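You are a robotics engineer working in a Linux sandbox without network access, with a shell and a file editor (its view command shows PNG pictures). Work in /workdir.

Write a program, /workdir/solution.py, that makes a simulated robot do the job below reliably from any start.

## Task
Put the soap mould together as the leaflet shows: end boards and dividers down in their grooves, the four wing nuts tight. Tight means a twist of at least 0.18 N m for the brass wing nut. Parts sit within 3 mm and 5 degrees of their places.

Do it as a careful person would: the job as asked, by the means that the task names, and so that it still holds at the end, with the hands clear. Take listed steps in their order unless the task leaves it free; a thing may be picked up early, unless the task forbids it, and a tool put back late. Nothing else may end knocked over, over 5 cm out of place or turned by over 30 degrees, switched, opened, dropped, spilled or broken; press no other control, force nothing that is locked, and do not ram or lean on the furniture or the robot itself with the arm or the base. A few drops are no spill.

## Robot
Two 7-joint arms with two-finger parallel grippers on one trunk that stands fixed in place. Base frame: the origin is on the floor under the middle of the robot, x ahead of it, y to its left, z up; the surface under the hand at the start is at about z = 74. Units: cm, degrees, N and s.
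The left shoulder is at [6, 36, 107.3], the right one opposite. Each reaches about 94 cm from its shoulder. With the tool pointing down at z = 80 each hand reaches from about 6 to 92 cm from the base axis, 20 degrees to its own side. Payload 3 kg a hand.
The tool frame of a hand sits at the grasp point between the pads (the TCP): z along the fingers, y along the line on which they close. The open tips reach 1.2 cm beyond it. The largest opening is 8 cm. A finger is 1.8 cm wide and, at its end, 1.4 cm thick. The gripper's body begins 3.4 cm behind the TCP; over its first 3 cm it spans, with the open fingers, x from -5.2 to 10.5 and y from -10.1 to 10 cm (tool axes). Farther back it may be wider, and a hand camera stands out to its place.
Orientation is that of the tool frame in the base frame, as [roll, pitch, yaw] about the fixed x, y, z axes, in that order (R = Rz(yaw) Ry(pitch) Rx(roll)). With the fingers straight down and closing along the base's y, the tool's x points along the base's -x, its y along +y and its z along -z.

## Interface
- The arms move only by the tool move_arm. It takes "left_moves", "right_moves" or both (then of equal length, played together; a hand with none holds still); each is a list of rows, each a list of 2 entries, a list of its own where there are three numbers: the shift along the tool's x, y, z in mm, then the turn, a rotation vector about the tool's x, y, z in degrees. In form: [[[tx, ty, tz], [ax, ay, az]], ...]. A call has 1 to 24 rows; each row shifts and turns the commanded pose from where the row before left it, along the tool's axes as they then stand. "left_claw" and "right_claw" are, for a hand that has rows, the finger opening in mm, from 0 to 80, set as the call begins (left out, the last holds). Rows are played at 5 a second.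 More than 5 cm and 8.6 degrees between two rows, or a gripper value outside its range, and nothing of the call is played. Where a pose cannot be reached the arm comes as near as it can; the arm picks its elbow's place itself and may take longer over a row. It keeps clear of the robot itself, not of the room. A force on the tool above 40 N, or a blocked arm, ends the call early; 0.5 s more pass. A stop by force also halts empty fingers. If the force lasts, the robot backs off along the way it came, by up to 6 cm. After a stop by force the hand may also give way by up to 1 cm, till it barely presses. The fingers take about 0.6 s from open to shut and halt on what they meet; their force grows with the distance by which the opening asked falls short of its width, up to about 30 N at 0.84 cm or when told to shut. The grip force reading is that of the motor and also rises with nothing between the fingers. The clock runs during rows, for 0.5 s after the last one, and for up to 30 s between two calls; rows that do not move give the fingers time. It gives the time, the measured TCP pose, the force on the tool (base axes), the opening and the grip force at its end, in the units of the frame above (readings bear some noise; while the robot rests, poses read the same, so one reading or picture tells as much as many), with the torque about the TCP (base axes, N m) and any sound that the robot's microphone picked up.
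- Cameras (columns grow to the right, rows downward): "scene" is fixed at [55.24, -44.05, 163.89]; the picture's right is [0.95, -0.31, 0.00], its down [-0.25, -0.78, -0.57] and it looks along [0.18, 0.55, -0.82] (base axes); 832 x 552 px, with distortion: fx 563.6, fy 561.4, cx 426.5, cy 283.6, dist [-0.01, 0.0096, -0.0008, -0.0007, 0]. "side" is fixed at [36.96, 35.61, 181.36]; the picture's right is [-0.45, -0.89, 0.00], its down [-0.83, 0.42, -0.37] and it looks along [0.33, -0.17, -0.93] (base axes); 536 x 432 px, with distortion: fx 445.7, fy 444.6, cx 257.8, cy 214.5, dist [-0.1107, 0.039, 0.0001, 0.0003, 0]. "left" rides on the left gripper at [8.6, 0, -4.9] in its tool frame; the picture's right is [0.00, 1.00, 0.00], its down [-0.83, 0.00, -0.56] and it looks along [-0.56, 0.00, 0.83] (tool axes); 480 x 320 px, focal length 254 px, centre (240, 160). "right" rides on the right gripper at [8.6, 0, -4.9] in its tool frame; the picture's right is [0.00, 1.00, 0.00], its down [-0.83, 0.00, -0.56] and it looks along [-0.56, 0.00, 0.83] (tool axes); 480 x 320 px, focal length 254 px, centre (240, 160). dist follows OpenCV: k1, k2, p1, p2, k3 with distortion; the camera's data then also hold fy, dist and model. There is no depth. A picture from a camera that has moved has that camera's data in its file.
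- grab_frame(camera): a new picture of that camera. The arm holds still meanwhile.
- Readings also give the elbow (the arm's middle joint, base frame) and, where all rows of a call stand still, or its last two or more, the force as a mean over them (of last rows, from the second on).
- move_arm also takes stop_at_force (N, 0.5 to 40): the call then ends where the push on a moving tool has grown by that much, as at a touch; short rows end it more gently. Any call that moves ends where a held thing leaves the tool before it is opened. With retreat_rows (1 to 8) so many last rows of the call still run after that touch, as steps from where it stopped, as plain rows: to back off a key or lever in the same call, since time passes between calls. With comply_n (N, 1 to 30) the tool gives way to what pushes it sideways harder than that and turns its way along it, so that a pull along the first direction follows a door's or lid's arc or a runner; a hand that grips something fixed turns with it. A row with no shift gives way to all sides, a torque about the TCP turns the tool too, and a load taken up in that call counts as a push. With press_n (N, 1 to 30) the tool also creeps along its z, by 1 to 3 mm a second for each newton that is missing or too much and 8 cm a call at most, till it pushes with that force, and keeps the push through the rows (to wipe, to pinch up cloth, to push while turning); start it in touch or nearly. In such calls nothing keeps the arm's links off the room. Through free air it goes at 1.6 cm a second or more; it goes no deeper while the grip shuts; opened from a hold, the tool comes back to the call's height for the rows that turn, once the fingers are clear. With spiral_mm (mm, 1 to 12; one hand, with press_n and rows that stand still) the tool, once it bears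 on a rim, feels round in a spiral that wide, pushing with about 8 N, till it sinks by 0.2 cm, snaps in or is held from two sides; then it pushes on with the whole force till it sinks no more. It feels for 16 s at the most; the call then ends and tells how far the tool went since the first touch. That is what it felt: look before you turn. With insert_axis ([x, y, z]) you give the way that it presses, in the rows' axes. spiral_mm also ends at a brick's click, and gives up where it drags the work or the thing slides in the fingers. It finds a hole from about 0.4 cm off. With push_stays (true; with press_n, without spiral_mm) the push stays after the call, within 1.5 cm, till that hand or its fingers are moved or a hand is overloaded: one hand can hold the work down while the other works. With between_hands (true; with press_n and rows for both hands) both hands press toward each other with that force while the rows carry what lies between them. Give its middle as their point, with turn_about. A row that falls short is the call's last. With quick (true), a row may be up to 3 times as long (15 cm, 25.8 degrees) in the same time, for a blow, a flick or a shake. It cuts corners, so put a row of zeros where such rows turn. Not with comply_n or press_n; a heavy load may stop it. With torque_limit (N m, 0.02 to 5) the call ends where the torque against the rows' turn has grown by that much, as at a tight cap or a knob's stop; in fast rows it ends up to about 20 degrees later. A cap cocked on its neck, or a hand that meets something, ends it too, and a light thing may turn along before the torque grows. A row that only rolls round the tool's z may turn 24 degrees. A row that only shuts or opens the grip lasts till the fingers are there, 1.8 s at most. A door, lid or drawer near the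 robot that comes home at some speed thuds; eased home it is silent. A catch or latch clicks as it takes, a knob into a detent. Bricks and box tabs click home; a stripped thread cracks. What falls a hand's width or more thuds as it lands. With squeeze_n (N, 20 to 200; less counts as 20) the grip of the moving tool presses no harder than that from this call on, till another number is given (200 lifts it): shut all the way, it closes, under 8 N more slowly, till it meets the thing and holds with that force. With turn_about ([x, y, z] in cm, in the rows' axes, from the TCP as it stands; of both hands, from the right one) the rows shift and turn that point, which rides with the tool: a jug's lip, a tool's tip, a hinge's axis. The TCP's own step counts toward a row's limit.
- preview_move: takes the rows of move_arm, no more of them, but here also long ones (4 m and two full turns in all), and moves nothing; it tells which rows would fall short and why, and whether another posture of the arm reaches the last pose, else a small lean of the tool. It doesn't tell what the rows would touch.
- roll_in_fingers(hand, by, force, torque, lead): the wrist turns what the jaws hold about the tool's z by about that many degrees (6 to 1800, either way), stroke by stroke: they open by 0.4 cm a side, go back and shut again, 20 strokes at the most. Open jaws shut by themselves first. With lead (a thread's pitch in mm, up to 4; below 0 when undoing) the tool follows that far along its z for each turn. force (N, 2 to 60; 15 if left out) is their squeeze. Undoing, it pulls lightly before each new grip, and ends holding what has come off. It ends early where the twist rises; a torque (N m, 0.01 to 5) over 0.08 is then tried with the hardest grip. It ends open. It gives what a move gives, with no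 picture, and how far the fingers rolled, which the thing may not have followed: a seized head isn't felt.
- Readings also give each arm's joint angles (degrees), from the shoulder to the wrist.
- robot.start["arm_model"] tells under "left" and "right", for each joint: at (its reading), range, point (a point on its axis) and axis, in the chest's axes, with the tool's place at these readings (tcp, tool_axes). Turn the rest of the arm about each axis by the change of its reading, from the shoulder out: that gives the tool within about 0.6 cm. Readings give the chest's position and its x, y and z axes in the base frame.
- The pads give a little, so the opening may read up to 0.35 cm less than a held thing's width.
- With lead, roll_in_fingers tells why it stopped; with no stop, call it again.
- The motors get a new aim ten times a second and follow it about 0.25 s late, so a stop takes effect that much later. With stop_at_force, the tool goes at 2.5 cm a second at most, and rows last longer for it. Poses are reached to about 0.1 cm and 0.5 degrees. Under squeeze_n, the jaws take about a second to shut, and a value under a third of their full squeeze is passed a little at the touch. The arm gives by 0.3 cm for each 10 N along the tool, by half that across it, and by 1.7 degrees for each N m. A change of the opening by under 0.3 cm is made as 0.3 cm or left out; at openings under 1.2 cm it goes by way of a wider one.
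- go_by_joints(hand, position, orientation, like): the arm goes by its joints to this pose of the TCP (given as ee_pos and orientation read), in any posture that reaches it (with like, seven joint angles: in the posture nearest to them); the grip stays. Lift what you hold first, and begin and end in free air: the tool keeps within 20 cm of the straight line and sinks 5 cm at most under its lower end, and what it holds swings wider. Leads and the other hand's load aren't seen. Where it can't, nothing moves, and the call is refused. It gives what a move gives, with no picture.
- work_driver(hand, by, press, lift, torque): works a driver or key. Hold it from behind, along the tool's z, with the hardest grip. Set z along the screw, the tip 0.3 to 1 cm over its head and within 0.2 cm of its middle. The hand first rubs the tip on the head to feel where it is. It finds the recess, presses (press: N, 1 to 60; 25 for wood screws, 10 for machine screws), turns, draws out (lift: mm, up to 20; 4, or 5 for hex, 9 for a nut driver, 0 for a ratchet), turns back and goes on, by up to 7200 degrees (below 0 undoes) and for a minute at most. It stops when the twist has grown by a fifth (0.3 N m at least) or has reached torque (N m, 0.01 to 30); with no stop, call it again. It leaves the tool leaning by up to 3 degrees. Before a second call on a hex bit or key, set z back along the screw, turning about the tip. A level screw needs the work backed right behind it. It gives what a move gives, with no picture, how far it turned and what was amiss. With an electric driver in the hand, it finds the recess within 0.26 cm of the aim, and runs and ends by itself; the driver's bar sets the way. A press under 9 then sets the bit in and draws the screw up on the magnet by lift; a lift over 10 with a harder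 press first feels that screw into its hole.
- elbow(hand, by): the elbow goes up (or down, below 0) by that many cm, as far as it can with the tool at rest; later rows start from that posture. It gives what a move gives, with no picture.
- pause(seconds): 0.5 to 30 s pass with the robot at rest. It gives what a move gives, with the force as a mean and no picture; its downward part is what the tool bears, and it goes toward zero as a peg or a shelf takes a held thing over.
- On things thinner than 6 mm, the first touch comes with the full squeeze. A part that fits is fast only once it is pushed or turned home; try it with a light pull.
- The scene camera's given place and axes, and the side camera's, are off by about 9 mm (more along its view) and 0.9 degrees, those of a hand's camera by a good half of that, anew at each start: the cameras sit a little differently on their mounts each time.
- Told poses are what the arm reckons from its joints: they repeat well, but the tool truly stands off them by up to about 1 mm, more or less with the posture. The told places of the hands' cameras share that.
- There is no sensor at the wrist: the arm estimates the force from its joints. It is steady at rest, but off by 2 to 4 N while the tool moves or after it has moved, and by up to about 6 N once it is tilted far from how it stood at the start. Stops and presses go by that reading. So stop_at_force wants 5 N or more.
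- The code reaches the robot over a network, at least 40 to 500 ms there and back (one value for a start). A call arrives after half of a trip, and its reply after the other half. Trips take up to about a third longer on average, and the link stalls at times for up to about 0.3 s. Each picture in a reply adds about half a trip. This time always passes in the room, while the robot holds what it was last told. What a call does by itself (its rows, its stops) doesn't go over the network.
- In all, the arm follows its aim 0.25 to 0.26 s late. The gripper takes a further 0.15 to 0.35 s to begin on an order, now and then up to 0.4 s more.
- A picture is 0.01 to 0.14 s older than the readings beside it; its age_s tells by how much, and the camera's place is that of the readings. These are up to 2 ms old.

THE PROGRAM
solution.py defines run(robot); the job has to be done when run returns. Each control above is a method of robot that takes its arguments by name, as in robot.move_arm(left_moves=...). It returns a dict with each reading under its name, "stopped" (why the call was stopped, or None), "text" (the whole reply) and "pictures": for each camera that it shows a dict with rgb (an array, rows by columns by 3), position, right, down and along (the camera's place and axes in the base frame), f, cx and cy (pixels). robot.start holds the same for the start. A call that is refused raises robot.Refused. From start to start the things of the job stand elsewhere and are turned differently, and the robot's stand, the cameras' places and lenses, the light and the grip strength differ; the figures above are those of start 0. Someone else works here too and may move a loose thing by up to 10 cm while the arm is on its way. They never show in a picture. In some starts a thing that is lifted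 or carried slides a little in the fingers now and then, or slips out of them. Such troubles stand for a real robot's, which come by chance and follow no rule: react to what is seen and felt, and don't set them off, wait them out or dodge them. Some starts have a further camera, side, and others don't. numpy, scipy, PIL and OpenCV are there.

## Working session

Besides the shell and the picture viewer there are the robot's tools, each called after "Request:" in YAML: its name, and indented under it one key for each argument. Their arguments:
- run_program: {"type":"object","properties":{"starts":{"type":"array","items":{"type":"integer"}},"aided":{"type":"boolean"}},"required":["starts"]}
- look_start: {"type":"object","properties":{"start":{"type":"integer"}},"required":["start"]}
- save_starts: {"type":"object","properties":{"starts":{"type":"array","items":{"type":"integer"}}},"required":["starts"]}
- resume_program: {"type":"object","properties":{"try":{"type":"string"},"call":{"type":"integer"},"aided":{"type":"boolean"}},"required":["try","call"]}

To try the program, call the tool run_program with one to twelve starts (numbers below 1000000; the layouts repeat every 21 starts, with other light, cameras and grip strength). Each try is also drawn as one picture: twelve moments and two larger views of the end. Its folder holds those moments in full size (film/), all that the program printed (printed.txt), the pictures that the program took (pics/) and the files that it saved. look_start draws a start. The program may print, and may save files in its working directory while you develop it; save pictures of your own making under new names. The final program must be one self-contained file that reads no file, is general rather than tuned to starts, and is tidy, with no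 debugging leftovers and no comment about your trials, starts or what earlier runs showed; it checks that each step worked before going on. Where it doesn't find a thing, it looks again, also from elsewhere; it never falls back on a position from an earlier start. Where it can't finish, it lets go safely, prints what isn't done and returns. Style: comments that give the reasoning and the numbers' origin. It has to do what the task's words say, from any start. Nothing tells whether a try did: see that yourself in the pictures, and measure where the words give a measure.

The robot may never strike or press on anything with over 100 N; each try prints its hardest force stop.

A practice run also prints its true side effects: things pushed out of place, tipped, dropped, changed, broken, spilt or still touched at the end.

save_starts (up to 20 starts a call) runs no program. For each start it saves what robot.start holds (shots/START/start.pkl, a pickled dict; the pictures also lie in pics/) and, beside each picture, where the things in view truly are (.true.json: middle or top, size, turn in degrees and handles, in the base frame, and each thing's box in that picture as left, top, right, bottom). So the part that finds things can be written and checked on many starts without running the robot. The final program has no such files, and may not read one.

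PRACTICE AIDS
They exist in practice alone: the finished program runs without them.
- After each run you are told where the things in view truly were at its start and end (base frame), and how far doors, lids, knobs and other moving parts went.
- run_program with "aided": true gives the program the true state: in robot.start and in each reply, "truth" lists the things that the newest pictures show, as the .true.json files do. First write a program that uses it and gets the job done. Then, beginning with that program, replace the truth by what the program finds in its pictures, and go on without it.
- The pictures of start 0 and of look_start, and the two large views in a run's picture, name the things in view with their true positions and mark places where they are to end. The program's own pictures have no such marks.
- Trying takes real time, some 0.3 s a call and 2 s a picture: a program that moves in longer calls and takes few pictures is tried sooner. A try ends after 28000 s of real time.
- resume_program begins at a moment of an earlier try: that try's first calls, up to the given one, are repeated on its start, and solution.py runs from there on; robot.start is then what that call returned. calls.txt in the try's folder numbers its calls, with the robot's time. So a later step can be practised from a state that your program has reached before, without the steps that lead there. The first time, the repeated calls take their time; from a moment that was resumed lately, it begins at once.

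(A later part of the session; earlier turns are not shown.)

```bash
cd /workdir; cat src/i_job.py | sed -n 340,680p
```

```text
    def fetch(self, thing, grips, arms, gains):
        """Slides a thing by that one of the SHIFTS which gains most, in cm; False if no hand can."""
        relief, rim = Relief(self.bench, [thing]), thing.pose(thing.shape.points)
        for shift in (SHIFTS[k] for k in np.argsort(-gains) if gains[k] > 1.0):
            way = np.linspace(0, 1, 25)[:, None] * shift
            swept = rim + way[4::2, None]
            if relief.at(relief.room, swept).min() > 0.3 and self.bench.inside(swept[-1]).min() > 0:
                poses = [thing.pose.shifted(by) for by in way]
                for grip, arm in itertools.product(grips, arms):
                    if self.can_come_down(arm, relief, [pose @ grip.pose for pose in poses[::8]], grip.opening).all():
                        self.slide(arm, [thing], grip, poses)
                        self.relook(arm, [thing])
                        return True
        return False

    def draw_out(self, thing, grips):
        """Draws a fallen part out of a tight spot, with the finger tips on top of it; False if no hand can."""
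        shape, pose, relief = thing.shape, thing.pose, Relief(self.bench, [thing])
        bare = np.reshape([place.p for hand in self.arms for place in self.spots(thing, hand, 60)], (-1, 3))
        remote = cdist(thing.middle + np.r_[[0 * UP], SHIFTS] - TABLE * UP, bare).min(1, initial=99)
        # Best is a place where one of these grips will serve, next best one nearer to the open table.
        ends = [pose.shifted(shift) for shift in SHIFTS]
        able = [self.can_grip(arm, relief, shape, ends, grip) for grip in grips for arm in self.arms]
        gains = remote[0] - remote[1:] + 15 * np.minimum(np.sum(able, 0), 3)
        # One that leans is pressed on its top edge, and any way that frees it is a gain.
        upward = np.sign(pose.R[2]) * (np.abs(pose.R[2]) > 0.2)
        top = pose(shape.middle + (shape.high - shape.middle) * upward)
        gains += 20 * (np.count_nonzero(upward) > 1)
        # The arm gives, so 2.5 mm too far press with about 8 N.
        presses = [Grip(pose.inverse() @ skimming(top, down(yaw, tilt), top[2] - 0.33), 0.0)
                   for tilt in (0, 20, 40) for yaw in range(0, 360, 15)]
        return self.fetch(thing, presses, self.arms[::-1], gains)

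    def insert_boards(self, shape):
        bench = self.bench
        for _ in range(16):
            if len(bench.seated(shape)) == PARTS[shape]:
                return
            self.bring_base_near(shape)
            upright = [board for board in bench.loose(shape) if board.pose.lean <= 6]
            # A fallen board comes first; one that lies on the mould is in the way even before its turn.
            fallen = [board for board in bench.loose(END) + bench.loose(DIVIDER)
                      if board.pose.lean > 6 and (board.shape is shape or board.middle[2] > FLOOR)]
            board = max(fallen, key=lambda board: board.middle[2]) if fallen else self.need(shape)[0]
            if board.shape is shape and self.insert_board([board] if fallen else upright) or self.move_board(board):
                continue
            # If no hand has room there, it is drawn away; else the boards in the block or the mould make way.
            on_table, grips = fallen and board.middle[2] < TABLE + 1, board_grips(board)
            if not (on_table and (self.draw_out(board, grips) or upright and self.insert_board(upright))):
                self.make_room(board, grips)
                self.move_board(board)
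        raise Failed(f'the {shape.name}s are not all in')

    def ways_in(self, board):
        """The grips that may put a board in, how far short of its seat they let go, and its free seats by number."""
        seats = [(k, board_seat(k) @ way) for k in range(6) for way in (Pose(), HALF_TURN)
                 if BOARDS[k] is board.shape and k not in self.bench.seated(board.shape)]
        if board.pose.lean <= 6:
            return top_grips(board.shape), 0.0, seats
        # The hand leans so far that it has to let go of a fallen board only 2 cm into its grooves.
        return sorted((grip for grip in board_grips(board) if grip.lean < 65), key=lambda grip: grip.lean), 3.2, seats

    def insert_board(self, boards):
        """Takes one of these like boards straight to its grooves; False if no hand can."""
        grips, short, seats = self.ways_in(boards[0])
        goals = [self.bench.base.pose @ seat.raised(short) for _, seat in seats]
        plans = [(plan, board) for board in boards if (plan := self.choose(board, grips, goals, self.arms[::-1]))]
        if plans:
            # The board that needs most lean has the first choice of grooves.
            (arm, grip, goal), board = max(plans, key=lambda pair: pair[0][1].lean)
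            k, seat = seats[goals.index(goal)]
            self.take(arm, board, grip)
            self.insert(arm, k, seat, SIDE_SIZE[2],
                        lambda view: self.between_grooves(arm, view, k) @ Pose(R=seat.R), short)
        return bool(plans)

    def move_board(self, board):
        """Sets a board on the bare table, better placed for the next grip; False if no hand can."""
        grips, R = board_grips(board), board.pose.R
        places = [place for hand in self.arms[::-1] for place in self.spots(board, hand, 60)]
        # An end board is stood upright, or first on its short edge. A divider is too thin to stand safely.
        edges = [0] + [90, -90] * bool(abs(R[2, 1]) < 0.95) if board.shape is END else []
        ways = [(turn([angle, 0, 0]), 0.0, places) for angle in edges]
        # Else it is let go of as it lies or leans, from as low as the hand can go, and ends up flat.
        flat = turn([0, 0, heading(R[:, 1]) - 90]) @ turn([0, -np.copysign(90, R[2, 0]), 0])
        handy = self.handy(board, resting(board.shape, np.zeros(2), flat), places)
        for R, drop, places in ways + [(R, drop, handy) for drop in (1.0, 5.0)]:
            rest = resting(board.shape, np.zeros(2), R)
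            for grip in grips:
                tool = rest @ grip.pose
                short = max(0.0, TABLE + 0.03 - tool(hand_points(grip.opening))[:, 2].min())
                if short <= drop and np.linalg.norm(tool.tool_lean) < 72:
                    if self.carry(board, [grip], [place @ rest.raised(short) for place in places]):
                        return True
        return False

    def handy(self, board, flat, places):
        """Those places where a hand can turn a board on edge if it lies flat like this, or a little turned."""
        relief, lying = Relief(self.bench, [board]), Thing(board.shape, flat)
        # For a quarter turn the hand has to start with its camera low.
        ways = [(arm, grip) for grip in board_grips(lying) for arm in self.arms if (flat @ grip.pose).R[2, 0] < -0.45]
        if board.shape is DIVIDER:
            grips, short, seats = self.ways_in(lying)
            goals = [self.bench.base.pose @ seat.raised(short) for _, seat in seats]
            ways = [(arm, grip) for grip in grips for arm in self.arms
                    if self.can_grip(arm, relief, DIVIDER, goals, grip).any()]
        places = [place for place in places if not (place @ flat).near(board.pose, 3.0, 25.0)]
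        for swing in (-12, 0, 12) if ways else ():
            poses = [place @ Pose.flat(0, 0, 0, swing) @ flat for place in places]
            able = [self.can_grip(arm, relief, board.shape, poses, grip) for arm, grip in ways]
            places = list(itertools.compress(places, np.any(able, 0)))
        return places if ways else []

    def between_grooves(self, arm, view, k):
        """Where a board belongs, from its two grooves as they stand: the sides have play on the studs."""
        ends = []
        for seat, side in sorted(self.bench.seated(SIDE).items()):
            fit([side], [view], self.bench.scene(arm.name), (0.05, 0.05, 0.0, 0.0, 0.0, 0.15), (0.2, 0.15))
            ends.append(side.pose([GROOVE_X[k] * (1, -1)[seat], 0, 0]))
        return Pose(np.mean(ends, 0), turn([0, 0, heading(ends[1] - ends[0]) - 90]))

    def insert(self, arm, k, seat, depth, place, short=0.0):
        """Slides the load down its studs or grooves, which are `depth` long, and lets go `short` of their end."""
        bench, thing = self.bench, arm.load
        self.over_mould(arm, seat.raised(depth + 2.2))

        def over_seat(view):
            self.relook(arm, bench.mould(), view=view)
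            return place(view).raised(depth + 0.3)
        # The holes and grooves take it from 1.5 mm off; if it catches, it is felt in with a wobble.
        for wobble in (0.0, 0.2, 0.3, 0.2, 0.35):
            self.line_up(arm, over_seat)
            top = arm.aim
            if self.enter(arm, wobble):
                bottom = arm.aim.at_height(top.p[2] - depth - 0.45 + short)
                arm.move(bottom, step=0.4, settle=1, stop_at_force=10)
                if arm.pose.distance(bottom) < 0.8:
                    break
            arm.move(top.raised(0.4), step=0.4)
        else:
            raise Failed(f'the {thing.shape.name} did not go in')
        self.release(arm)
        # Let go of, it slides the rest of the way by its weight.
        thing.pose = place(arm.look())
        self.relook(arm, [thing], SEATED)
        # One picture tells the height to 3 mm only; the last survey measures it from all sides.
        if not bench.sits(thing, k, 0.6):
            raise Failed(f'the {thing.shape.name} is not right down')
        thing.seat = k

    def enter(self, arm, wobble):
        """Lowers the load from 3 mm over its studs or grooves to 6 mm below that; True if both its ends followed."""
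        shape, top = arm.load.shape, arm.aim
        ends = np.array([shape.low, shape.high]) * [1, 1, 0]
        before = (arm.pose @ arm.load.pose)(ends)
        # If it catches, the arm gives: 3 mm too far make 6 N. The ends circle and swing at different paces.
        poses = line(top, top.raised(-0.4), 0.15)
        for t in np.linspace(0, 1, 24) if wobble else ():
            size = wobble * min(1, 5 * t, 10 * (1 - t))
            swing = np.degrees(size / shape.high.max()) * np.sin(2 * np.pi * 2.2 * t)
            shift = turn([0, 0, 360 * 3.2 * t]) @ [size, 0, -0.4 - 0.25 * t]
            poses.append(Pose(top.p + shift, turn([0, 0, swing]) @ top.R))
        arm.play(poses + line(poses[-1], top.raised(-0.9), 0.15) + [top.raised(-0.9)])
        view = arm.look()
        self.check_load(arm, view)
        sunk = (before - (view.tool @ arm.load.pose)(ends))[:, 2]
        print('    sunk', sunk)  # DEV
        return sunk.min() > 0.58

    # ------------------------------------------------------------ nuts
    def spots(self, thing, arm, count, route=None):
        """Poses at so many bare places that this arm reaches with ease, off the base's route; the best first."""
        bench = self.bench
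        xy = bench.fine.xy[::10, ::10].reshape(-1, 2)
        relief, radius = Relief(bench, [thing]), arm.kinematics.radius(xy)
        route = np.array([bench.state]) if route is None else route
        distance = base_distance(route[:, None], xy).min(0)
        bare = (relief.at(relief.room, xy) > 5) & (bench.inside(xy) > 7) & (distance > 6)
        able = bare & (radius > 52) & (radius < 75)
        # The hand's body reaches 11 cm to either side, so nearer to the mould it may have no room.
        best = xy[able][np.argsort(np.maximum(distance, 120 - 9 * distance)[able])]
        return [Pose.flat(x, y, 0, yaw) for x, y in best[:count] for yaw in range(0, 360, 30)]

    def move_nut(self, nut, route=None):
        """Takes a nut one step nearer to standing where a hand can take it from above; False if no hand can."""
        for hand in self.arms:
            places = self.spots(nut, hand, 150, route)
            if nut.pose.lean < 20:
                arm = self.carry(nut, top_grips(NUT), [place.raised(TABLE) for place in places])
            else:
                arm = places and (self.stand_nut(nut, places) or self.lay_nut(nut, places, hand))
            if arm:
                self.bench.things.remove(nut)
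                # In one picture a standing nut may pass for upside down, which it is only if it was set down so.
                self.bench.find_nuts([arm.look()], NUT_RESTS if nut.pose.lean > 150 else NUT_RESTS[:-1])
                return True
        return False

    def stand_nut(self, nut, places):
        """Only pads that face the wing tips can stand it up."""
        turning = lying_grip(nut.pose, 90, NUT_PICK_TILT)
        tilt = min(NUT_PLACE_TILT, NUT_PICK_TILT + nut.pose.lean - 10)
        stood = resting(NUT, np.zeros(2), down(0, tilt) @ turning.pose.R.T)
        stood = stood.raised(max(0.1, TABLE + 0.05 - (stood @ turning.pose)(BODY)[:, 2].min()))
        return self.carry(nut, [turning], [place @ stood for place in places])

    def lay_nut(self, nut, places, hand):
        """Lays a nut where that hand can stand it up, even if it lands a little turned."""
        relief, turning = Relief(self.bench, [nut]), lying_grip(nut.pose, 90, NUT_PICK_TILT)
        goals = [place @ nut.pose.shifted(nut.middle * [-1, -1, 0]) for place in places]
        goals = [goal for goal in goals if not goal.near(nut.pose, 3.0, 25.0)]
        for swing in (-15, 0, 15):
            turned = Pose(nut.middle, turn([0, 0, swing])) @ nut.pose.shifted(-nut.middle)
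            grip = nut.pose.inverse() @ turned @ turning.pose
            able = self.can_come_down(hand, relief, [goal @ grip for goal in goals], turning.opening + 0.8)
            goals = list(itertools.compress(goals, able))
        grips = self.any_grips(nut)
        return self.carry(nut, grips, goals) or self.carry(nut, grips, goals, strained=True)

    def any_grips(self, nut):
        """All ways to take a nut, the surest first."""
        if nut.pose.lean < 20:
            return top_grips(NUT)
        ways = [(yaw, tilt) for yaw in (90, 0, 20, -20) for tilt in (0, 10, -10, 20, -20, 30, 35, 40, 45)]
        ways += [(45, 30), (-45, 30)] + [(yaw, tilt) for yaw in (70, -70) for tilt in (0, 15, 30)]
        ways = [(yaw + flip, tilt) for yaw, tilt in ways for flip in (0, 180)]
        # The hand gets farthest when it leans by 45 degrees straight away from its shoulder.
        ways += [(heading(nut.middle - arm.kinematics.shoulder) + 180 + yaw - nut.pose.yaw, tilt)
                 for tilt in (35, 40, 45, 50) for yaw in (0, 10, -10) for arm in self.arms]
        return [lying_grip(nut.pose, yaw, tilt) for yaw, tilt in ways]

    def fit_nuts(self):
        bench = self.bench
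        for _ in range(40):
            if len(self.tight) == 4:
                return
            begun = set(bench.seated(NUT)) - self.tight
            # The nut that was moved last is seen through first.
            nuts = [] if begun else sorted(self.need(NUT)[::-1], key=lambda nut: nut.pose.lean > 20)
            ready = [(arm, nut, grip) for arm in self.arms for nut in nuts if nut.pose.lean < 20
                     for grip in top_grips(NUT)[:2]
                     if self.can_come_down(arm, Relief(bench, [nut]), [nut.pose @ grip.pose], grip.opening)[0]]
            if (begun or ready) and self.bring_base_near(NUT):
                continue
            if begun:
                self.screw_down(self.left, min(begun))
                continue
            # The left hand reaches all studs, so those nearest the right one are kept for last.
            free = sorted({0, 1, 2, 3} - self.tight, key=lambda k: spare_reach(bench.state, [(self.right, STUDS[k])]))
            ready = [(plan, k) for plan in ready for k in free if spare_reach(bench.state, [(plan[0], STUDS[k])]) > 0]
            if ready:
                plan, k = ready[0]
                self.take(*plan)
                self.start_thread(plan[0], k)
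            elif not any(self.move_nut(nut) for nut in nuts):
                self.move_nut(nuts[0], self.make_room(nuts[0], self.any_grips(nuts[0])))
        raise Failed('the wing nuts are not all on')

    def start_thread(self, arm, k):
        """Sets the held nut on its stud and turns it, pressing lightly, till the thread has it."""
        bench, nut = self.bench, arm.load

        def over_stud(height):
            # The stud's height is known better than one picture tells it.
            stud = np.append(bench.base.pose(STUDS[k])[:2], STUD_TOP + height)
            return Pose.flat(*stud, arm.first_yaw(stud) + (Pose(R=down(0)) @ nut.pose).yaw)

        def seen_over_stud(view):
            self.relook(arm, bench.mould(), view=view)
            return over_stud(0.3)
        self.over_mould(arm, bench.base.pose.inverse() @ over_stud(2.5))
        self.line_up(arm, seen_over_stud)
        # The arm gives, so 4 mm too far press with about 8 N.
        arm.move(arm.aim.raised(-0.7), step=0.15, settle=1)
        arm.screw(bench.base.pose(STUDS[k]), 300, sink=300 / 360 * PITCH)
        arm.move(arm.aim.at_height(arm.look().tool.p[2]))
        self.release(arm)
        self.relook(arm, [nut], SEATED)
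        if not bench.sits(nut, k):
            raise Failed('the wing nut did not stay on its stud')
        nut.seat = k

    def screw_down(self, arm, k):
        """Turns a nut half a turn at a time till it is tight.

        The pads close on its body, so that their edges bear on the wings: held by its
        wing tips it slides out at about 0.35 N m.
        """
        bench = self.bench
        nut = bench.seated(NUT)[k]

        def grip():
            first = arm.first_yaw(nut.pose.p)
            return Pose([*nut.pose.p[:2], RIM + 1.75], down(first - (first - nut.pose.yaw) % 180))
        self.use(arm).travel(grip().raised(6), claw=NUT_SPAN + 1.2)
        self.relook(arm, bench.mould())
        self.relook(arm, [nut], SEATED)
        arm.travel(grip().raised(3))
        self.lower(arm, grip())
        arm.hold, twist = Grip(Pose(), NUT_SPAN), 0.0
        # The stud stands 7 mm over the rim, which makes 11 half turns.
        for stroke in range(15):
            if not 0.2 < arm.grip(0, rows=5) < 1.9:
                raise Failed('the fingers missed the wing nut')
            slack = arm.torque[2]
            # The first stroke presses a little, in case the thread has not caught yet.
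            # While the hand turns, the reading wavers by 0.3 N m.
            free = arm.screw(arm.aim.p, min(180, arm.turn_left()), sink=0.25 * (stroke == 0), torque_limit=0.42)
            # A stop lets go of the twist. It is built up again, 0.05 to 0.3 N m a step, to a
            # safe margin over the 0.18 asked for; at about 1 the mould would turn on the table.
            for _ in range(0 if free else 14):
                if arm.torque[2] - slack > 0.45 or arm.turn_left() < 0:
                    break
                arm.screw(arm.aim.p, 3.5)
            # What the reading loses as the fingers open is the twist that the nut bore.
            twist = arm.torque[2]
            arm.grip(NUT_SPAN + 1.2)
            twist -= arm.torque[2]
            print('    twist', twist, free)  # DEV
            if not free and twist > 0.3:
                break
            # Under load the wings lag 15 degrees behind the pads.
            arm.roll(-15 * (not free) - 180 * (arm.turn_left() < 110))
        arm.hold = None
        arm.move(arm.aim.raised(7), step=2.0)
        nut.pose = Pose.flat(*nut.pose.p[:2], RIM, arm.aim.tool_yaw + 15)
        self.relook(arm, [nut], (0.2, 0.2, 0.3, 0.5, 0.5, 15.0))
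        if twist <= 0.3 or nut.pose.p[2] > RIM + 0.3:
            raise Failed('the wing nut did not come tight')
        self.tight.add(k)


def run(robot):
    Job(robot).finish()
```

```bash
cd /workdir; cat src/e_find.py; cat dev/falseneg.py
```

```text
# ---------------------------------------------------------------- finding the parts
def evidence(views, material, z, grid, hidden_by=()):
    """From -1 to 1 for each cell: do the views show that material there, at height z?"""
    points, channel = grid.points(z), MATERIALS.index(material)
    total = 0
    for view in views:
        image = np.ascontiguousarray(view.materials[..., [channel, -1]])
        for thing in hidden_by:
            for corners in thing.shape.corners:
                pixels = view.project(thing.seen_from(view)(corners))
                cv2.fillConvexPoly(image, cv2.convexHull(np.round(pixels).astype(np.int32)), (0, 0))
        total = total + view.sample(image, points)
    return np.float32((2 * total[..., 0] - total[..., 1]) / (total[..., 1] + 0.1))


def coverage(views, material, points):
    """The share of these points at which the views show that material."""
    total = sum(view.sample(view.materials[..., [MATERIALS.index(material), -1]], points[None]).sum((0, 1))
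                for view in views)
    return total[0] / (total[1] + 0.1)


def candidates(solids, place, seen, grid, band, yaws, count):
    """The best places on a map for the outline of some solids, as (score, pose); scores go up to 1.

    The material should fill the outline and be missing from a band around it.
    """
    corners = np.concatenate(solids)
    radius = int((np.linalg.norm(place(0, 0, 0)(corners)[:, :2], axis=1).max() + band) / grid.cell) + 2
    best, best_yaw = np.full(grid.shape, -np.inf), np.zeros(grid.shape)
    for yaw in yaws:
        fine = np.zeros((4 * (2 * radius + 1),) * 2, np.uint8)
        for solid in solids:
            cells = 4 * (place(0, 0, yaw)(solid)[:, 1::-1] / grid.cell + radius + 0.5) - 0.5
            cv2.fillConvexPoly(fine, cv2.convexHull(np.round(cells).astype(np.int32)), 1)
        away = cv2.distanceTransform(1 - fine, cv2.DIST_L2, 3) * grid.cell / 4
        around = np.float32((away > 0.25 * band) & (away < band))
        kernel = cv2.resize(np.float32(0.6 * fine / fine.sum() - 0.4 * around / around.sum()),
                            (2 * radius + 1,) * 2, interpolation=cv2.INTER_AREA) * 16
        score = cv2.filter2D(seen, -1, kernel, borderType=cv2.BORDER_CONSTANT)
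        best_yaw[score > best] = yaw
        best = np.maximum(best, score)
    found = []
    for _ in range(count):
        index = np.unravel_index(best.argmax(), grid.shape)
        pose = place(*grid.xy[index], best_yaw[index])
        found.append((best[index], pose))
        # The next place has to lie clear of this one.
        local = pose.inverse()(grid.points(pose(corners)[:, 2].mean()))
        best[np.linalg.norm(local - np.clip(local, corners.min(0), corners.max(0)), axis=-1) < band] = -np.inf
    return found


def resembles(colours, shape):
    """How well colours go with a board at all, and whether they are too light for anything but a divider."""
    red, green, blue = np.moveaxis(colours, -1, 0)
    light, yellow = colours.mean(-1), (green - blue) / (red + 0.1)
    if shape is not DIVIDER:
        return np.array([ramp(yellow, 0.14, 0.19) * ramp(yellow, 0.42, 0.36) * ramp(light, 0.25, 0.35)] * 2)
    grey = ramp((red - blue) / (red + blue + 0.01), 0.22, 0.16) * ramp(light, 0.25, 0.4)
    return np.array([grey, grey * ramp(light, 1.25, 1.45)])


def unexplained(views, shape, scene, points, known_ground):
    """For each of a 3D array of places, the views that show a board's colour there where the
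    scene has none, less twice those that show another colour."""
    total, flat = 0, points.reshape(len(points), -1, 3)
    for view in views:
        camera = view.pose
        rays = view.rays(np.stack(np.meshgrid(*map(np.arange, view.size)), -1)[::2, ::2]) @ camera.R.T
        depth, look = cast(camera.p, rays.reshape(-1, 3), [(thing.shape, thing.pose) for thing in scene])
        depth, look = depth.reshape(rays.shape[:2]), np.nan_to_num(look[:, :3], nan=1.9).reshape(rays.shape)
        seen = resembles(cv2.GaussianBlur(view.colours, (0, 0), 0.8)[::2, ::2], shape)
        new = (seen * (1 - resembles(look, shape))).max(0) * known_ground(camera.p + rays * depth[..., None])
        image = np.dstack([(new - 2 * (1 - seen[0])) * view.clear[::2, ::2], depth]).astype(np.float32)
        votes, met = np.moveaxis(cv2.remap(image, np.float32(view.project(flat) / 2), None, cv2.INTER_LINEAR), -1, 0)
        ahead = (flat - camera.p) @ camera.R[:, 2]
        total = total + votes * (ahead > 3) * (ahead < met + 0.3)
    return total.reshape(points.shape[:-1])


def plate_poses(shape, votes, corner, cell, count=8):
    """The poses at which a board gathers most votes, by letting random guesses breed."""
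    rng, middle = np.random.default_rng(0), shape.middle
    # Points on its middle plane, and 6 mm beyond its edges.
    _, first, second = np.diag(shape.high - shape.low + 1.2)[np.argsort(shape.high - shape.low)]
    points = patch(middle - (first + second) / 2, first, second, 0.9)
    inner = np.any([(points @ planes[:, :3].T + planes[:, 3] < 0).all(1) for planes in shape.planes], 0)
    around = np.clip(votes, 0, None)

    def score(p, R):
        index = np.moveaxis((p[:, None] + (points - middle) @ R.transpose(0, 2, 1) - corner) / cell, -1, 0)
        return (ndimage.map_coordinates(votes, index[..., inner], order=1, cval=-4).mean(1)
                - 0.3 * ndimage.map_coordinates(around, index[..., ~inner], order=1).mean(1))
    weight = around.ravel() ** 3 + 1e-9
    drawn = rng.choice(votes.size, 20000, p=weight / weight.sum())
    p = corner + cell * np.transpose(np.unravel_index(drawn, votes.shape))
    R = Rotation.random(len(p), random_state=0).as_matrix()
    best = np.argsort(-score(p, R))[:150]
    p, R = p[best], R[best]
    for size in np.geomspace(1.0, 0.1, 24):
        steps = size * rng.normal(size=(len(p), 30, 6)) * (np.arange(30) > 0)[:, None]
        p = (p[:, None] + 0.7 * steps[..., :3]).reshape(-1, 3)
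        R = turn(14 * steps[..., 3:].reshape(-1, 3)) @ np.repeat(R, 30, 0)
        scores = score(p, R).reshape(-1, 30)
        best = scores.argmax(1) + 30 * np.arange(len(scores))
        p, R = p[best], R[best]
    poses, taken = [], []
    for k in np.argsort(-scores.max(1)):
        pose = Pose(p[k] - R[k] @ middle, R[k])
        outline = pose(np.concatenate(shape.corners))
        distinct = all(cdist(outline, other).min(1).max() > 1.2 for other in taken)
        if distinct and len(poses) < count and scores[k].max() > 0.15:
            poses.append(pose)
            taken.append(outline)
    return poses


def edge_offsets(view, thing, scene, reach):
    """Where the picture shows the model's edges, within `reach` cm of where they are expected.

    Returns the edge points that should show, their offsets in pixels (nan if none
    was found) and how each offset grows as its point shifts in the base frame.
    """
    camera, pose = view.pose, thing.seen_from(view)
    points = pose(thing.shape.points)
    pixels, depth = view.project(points), camera.inverse()(points)[:, 2]
    along = view.project(points + 0.01 * thing.shape.tangents @ pose.R.T) - pixels
    column, row = np.clip(np.round(pixels).astype(int), 0, view.size - 1).T
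    index = np.flatnonzero((depth > 3) & (pixels > 3).all(1) & (pixels < view.size - 4).all(1)
                           & view.clear[row, column] & (np.linalg.norm(along, axis=1) * depth > 0.002 * view.f))
    pixels, depth, along = pixels[index], depth[index], unit(along[index])
    across = along[:, ::-1] * [-1, 1]

    # An edge counts if nothing hides it and the models promise a clean step in colour across it.
    beside = view.rays(pixels + np.array([-1.5, -0.2, 0.2, 1.5])[:, None, None] * across) @ camera.R.T
    met, looks = cast(camera.p, beside.reshape(-1, 3), [(t.shape, t.seen_from(view)) for t in scene])
    met, looks = met.reshape(4, -1)[1:3] - depth, looks.reshape(4, -1, 4)
    step, wide = looks[2] - looks[1], looks[3] - looks[0]
    size, cue = np.linalg.norm(step[:, :3], axis=1), unit(step[:, :3])
    # Brass is dull or dazzling by turns; its cue is the yellow beyond that of the background.
    brass = np.abs(step[:, 3]) > 0.5
    red, green, blue, _ = np.where(step[:, 3:] > 0, looks[1], looks[2]).T
    cue[brass] = (step[:, 3:] * np.c_[(blue - green) / red, np.ones_like(red), -np.ones_like(red)])[brass]
    size[brass] = 0.25
    # The hand's shadow changes the looks of what it holds, and a side on its end stands
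    # against the room, so there any step will do.
    shaded = bool(thing.holder) and thing.shape is not NUT or thing.on_end
    # A sloping face is about as light as the table, and differs from it by its hue alone.
    least_step = 0.15 if shaded else 0.6 if np.abs(pose.R[2]).max() > 0.97 else 0.35
    useful = ((met.max(0) > -0.15) & (met.min(0) > -0.6) & (met.min(0) < 0.6)
              & (brass | (size > least_step)) & (np.linalg.norm(step - wide, axis=1) < 0.5 * size))
    index, pixels, depth, along, across, size, cue = (
        a[useful] for a in (index, pixels, depth, along, across, size, cue))
    if not len(index):
        return index, np.zeros(0), np.zeros((0, 3))

    span = np.clip(reach * view.f / depth, 2.5, 30)
    shifts = np.arange(-int(2 * span.max()) - 6, int(2 * span.max()) + 7) / 2
    line = pixels[:, None] + shifts[:, None] * across[:, None]
    profile = sum(cv2.remap(view.colours, np.float32(line + k * along[:, None]), None, cv2.INTER_CUBIC,
                            borderMode=cv2.BORDER_REPLICATE) for k in (-1, 0, 1)) / 3
    slope = 2 * ndimage.gaussian_filter1d(profile, 1.8, axis=1, order=1)
    slope = np.linalg.norm(slope, axis=2) if shaded else np.einsum('nkc,nc->nk', slope, cue)
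    # Blur spreads a step over 3 to 5 pixels; a slope of a third of that still counts.
    least = 0.025 if shaded else 0.08 * size[:, None]
    is_peak = (slope == ndimage.maximum_filter1d(slope, 3, axis=1)) & (slope > least)
    merit = is_peak * slope * np.clip(1 - (shifts / span[:, None]) ** 2, 0, 1)
    rows, peak = np.arange(len(index)), np.clip(merit.argmax(1), 1, len(shifts) - 2)
    offsets = shifts[peak] + vertex(*(slope[rows, peak + k] for k in (-1, 0, 1))) / 2
    offsets[merit.max(1) <= 0] = np.nan
    sight = view.rays(pixels)[:, :2]
    growth = np.c_[across, -(across * sight).sum(1)] * (view.f / depth)[:, None]
    return index, offsets, growth @ camera.R.T


# How far a thing may be off in x, y, z and about these axes, in the frame that its pose is given in.
STANDING = (1.0, 1.0, 0.05, 0.0, 0.0, 6.0)
SEATED = (0.2, 0.2, 0.3, 0.5, 0.5, 3.0)
ANYHOW = (1.0, 1.0, 1.0, 15.0, 15.0, 15.0)
IN_SLOT = (0.5, 0.5, 0.05, 0.5, 0.5, 2.0)
SEARCHING, TRACKING = (1.5, 0.8, 0.4, 0.2), (0.5, 0.25, 0.15)


def fit(things, views, scene, freedom=STANDING, reaches=TRACKING):
    """Moves the things, as one, till their edges meet those in the views.

    Returns the share of the expected edge points that are then met.
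    """
    first = things[0]
    scene = [t for t in scene if t not in things] + things
    scale = np.r_[freedom[:3], np.radians(freedom[3:])]
    moved, share = np.zeros(6), 0.0
    for reach in reaches:
        # A held thing pivots between the pads.
        pivot = np.zeros(3) if first.holder else first.middle
        rows, offsets = [], []
        for view, thing in itertools.product(views, things):
            index, offset, growth = edge_offsets(view, thing, scene, reach)
            growth = growth @ view.tool.R if first.holder else growth
            rows.append(np.c_[growth, np.cross(thing.pose(thing.shape.points[index]) - pivot, growth)])
            offsets.append(offset)
        rows, offsets = np.concatenate(rows), np.concatenate(offsets)
        found = np.isfinite(offsets)
        if found.sum() < 8:
            return 0.0
        J, offsets, step = rows[found] * scale, offsets[found], np.zeros(6)
        for tolerance in np.geomspace(max(1.0, np.median(np.abs(offsets)) * 2), 0.7, 6):
            weight = 1 / (1 + ((offsets - J @ step) / tolerance) ** 2)
            step = np.linalg.solve(J.T @ (weight[:, None] * J) + np.eye(6), J.T @ (weight * offsets) - moved)
        moved += step
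        R = turn(np.degrees((step * scale)[3:]))
        for thing in things:
            thing.pose = Pose(pivot + (step * scale)[:3] - R @ pivot, R) @ thing.pose
        # An edge is met within a pixel and a half, or within a mm where that is more.
        slack = np.maximum(1.5, 0.1 * np.linalg.norm(rows[found, :3], axis=1))
        share = (np.abs(offsets - J @ step) < slack).sum() / max(len(found), 20)
    return share
import glob,sys,re,ast
import numpy as np
zs=[]
for d in sorted(glob.glob(f'/workdir/runs/{sys.argv[1]}_start*')):
    try: L=open(d+'/log.txt').read().split('\n')
    except: continue
    for l in L:
        m=re.match(r'survey (\d+) took \S+ (.*)',l)
        if not m: continue
        th=ast.literal_eval(m[2])
        if not th: continue
        b=th[0][2]; zs.append(b[2])
        for n,seat,p in th[1:]:
            z={'side':78.4,'end board':78.4,'divider':79.3,'wing nut':82.1}.get(n)
            if z and seat is None and abs(p[2]-z)<0.7 and np.hypot(p[0]-b[0],p[1]-b[1])<15: print(d[14:],m[1],n,p,'base',b)
print(np.unique(zs,return_counts=True))
```

```bash
cd /workdir; cat src/a_core.py | sed -n 1,140p; grep -n "def place_together" -A8 src/*.py
```

```text
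"""Puts the soap mould together in the leaflet's order: sides, end boards, dividers, wing nuts.

The hand cameras survey the table, and models of the parts are fitted to the pictures' edges.
The loose base is slid to where the hands reach their work on it. The wing nuts lie on their
sides, so each is stood up first. After any mishap the hands let go and the table is surveyed anew.

Lengths are in cm and angles in degrees, in the robot's base frame.
"""
import contextlib
import itertools
from functools import cached_property, reduce

import cv2
import numpy as np
from scipy import ndimage, sparse
from scipy.optimize import least_squares
from scipy.sparse.csgraph import dijkstra
from scipy.spatial import ConvexHull
from scipy.spatial.distance import cdist
from scipy.spatial.transform import Rotation

# ---------------------------------------------------------------- the parts
# Sizes as measured in rectified close-ups. The mould's own x runs along it.
TABLE = 74.0
BASE_SIZE = (30.0, 13.2, 1.8)
STUD_X, STUD_Y, STUD_RADIUS, STUD_HEIGHT = 12.8, 4.7, 0.4, 7.7
SIDE_SIZE = (28.8, 2.4, 5.2)
HOLE_RADIUS = 0.45
GROOVE_X = (-10.3, -6.0, -2.0, 2.0, 6.0, 10.3)
GROOVE_WIDTH = (1.12, 0.52, 0.52, 0.52, 0.52, 1.12)
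GROOVE_DEPTH = 0.5
BLOCK_SIZE = (24.0, 9.0, 2.4)
SLOT_X = (-10.0, -6.0, -2.0, 2.0, 6.0, 10.0)
SLOT_FLOOR = 0.8
END_SIZE = (1.0, 7.8, 5.2)
DIVIDER_SIZE = (0.4, 7.8, 5.2)
TAB_WIDTH, TAB_HEIGHT = 3.6, 1.8
FLOOR = TABLE + BASE_SIZE[2]
RIM = FLOOR + SIDE_SIZE[2]
STUD_TOP = TABLE + STUD_HEIGHT
TAB_TOP = FLOOR + DIVIDER_SIZE[2] + TAB_HEIGHT
# The nut's frame: origin in its bearing face, x along the wings, z up the thread.
WING_TIP = np.array([0.0, 0.0, 1.45])
NUT_SPAN = 3.8
# How it lies, on both wings, on its body and one wing, or upside down: its axis' lean, its roll, its middle's height.
NUT_RESTS = ((114.0, 0.0, 0.6), (95.0, 12.0, 0.68), (95.0, -12.0, 0.68), (180.0, 0.0, 1.0))
PITCH = 0.125

UP = np.array([0.0, 0.0, 1.0])


class Failed(Exception):
    """A step did not work; the message says which."""


# ---------------------------------------------------------------- geometry
def unit(v):
    return v / np.maximum(np.linalg.norm(v, axis=-1, keepdims=True), 1e-12)


def wrap(angle, period=360.0):
    return (angle + period / 2) % period - period / 2


def turn(vector):
    return Rotation.from_rotvec(vector, degrees=True).as_matrix()


def turn_vector(R):
    return Rotation.from_matrix(R).as_rotvec(degrees=True)


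def heading(v):
    return np.degrees(np.arctan2(v[..., 1], v[..., 0]))


def down(yaw, tilt=0.0):
    """Fingers down. At yaw 0 the camera is on the robot's side and looks ahead;
    a tilt above 0 swings the fingers toward the camera and so raises it."""
    return turn([0, 0, yaw]) @ np.diag([-1.0, 1.0, -1.0]) @ turn([0, tilt, 0])


class Pose:
    def __init__(self, p=(0.0, 0.0, 0.0), R=np.eye(3)):
        self.p, self.R = np.array(p, float), np.array(R, float)

    @staticmethod
    def flat(x, y, z, yaw):
        return Pose([x, y, z], turn([0, 0, yaw]))

    def __matmul__(self, other):
        return Pose(self.p + self.R @ other.p, self.R @ other.R)

    def __call__(self, points):
        return np.asarray(points, float) @ self.R.T + self.p

    def inverse(self):
        return Pose(-self.R.T @ self.p, self.R.T)

    def shifted(self, by):
        return Pose(self.p + by, self.R)

    def raised(self, by):
        return self.shifted(by * UP)

    def at_height(self, z):
        return self.raised(z - self.p[2])

    @property
    def yaw(self):
        return heading(self.R[:, 0])

    @property
    def lean(self):
        return np.degrees(np.arccos(np.clip(self.R[2, 2], -1, 1)))

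    @property
    def tool_lean(self):
        """The rotation vector that swings fingers pointing straight down to where these point."""
        axis = np.cross(-UP, self.R[:, 2])
        return unit(axis) * np.degrees(np.arctan2(np.linalg.norm(axis), -self.R[2, 2]))

    @property
    def tool_yaw(self):
        """The yaw of `down` that is left once the lean is taken out."""
        x, y = self.R[:, 0], self.R[:, 1]
        return np.degrees(np.arctan2(-x[1] - y[0], y[1] - x[0]))

    def distance(self, other):
        return np.linalg.norm(self.p - other.p)

    def near(self, other, distance, angle):
        return self.distance(other) < distance and np.linalg.norm(turn_vector(self.R.T @ other.R)) < angle


# The hand camera's nominal place in the tool frame; its columns are right, down, along.
MOUNT = Pose([8.6, 0.0, -4.9], [[0, -0.82688, -0.56238], [1, 0, 0], [0, -0.56238, 0.82688]])


# ---------------------------------------------------------------- kinematics
src/d_shapes.py:145:def place_together(things, pose):
src/d_shapes.py-146-    """Gives the first thing this pose; the others keep their places on it."""
src/d_shapes.py-147-    change = pose @ things[0].pose.inverse()
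src/d_shapes.py-148-    for thing in things:
src/d_shapes.py-149-        thing.pose = change @ thing.pose
src/d_shapes.py-150-
src/d_shapes.py-151-
src/d_shapes.py-152-def cast(origin, rays, placed):
src/d_shapes.py-153-    """How far each ray gets among the (shape, pose) pairs, and the look of what it meets."""
```

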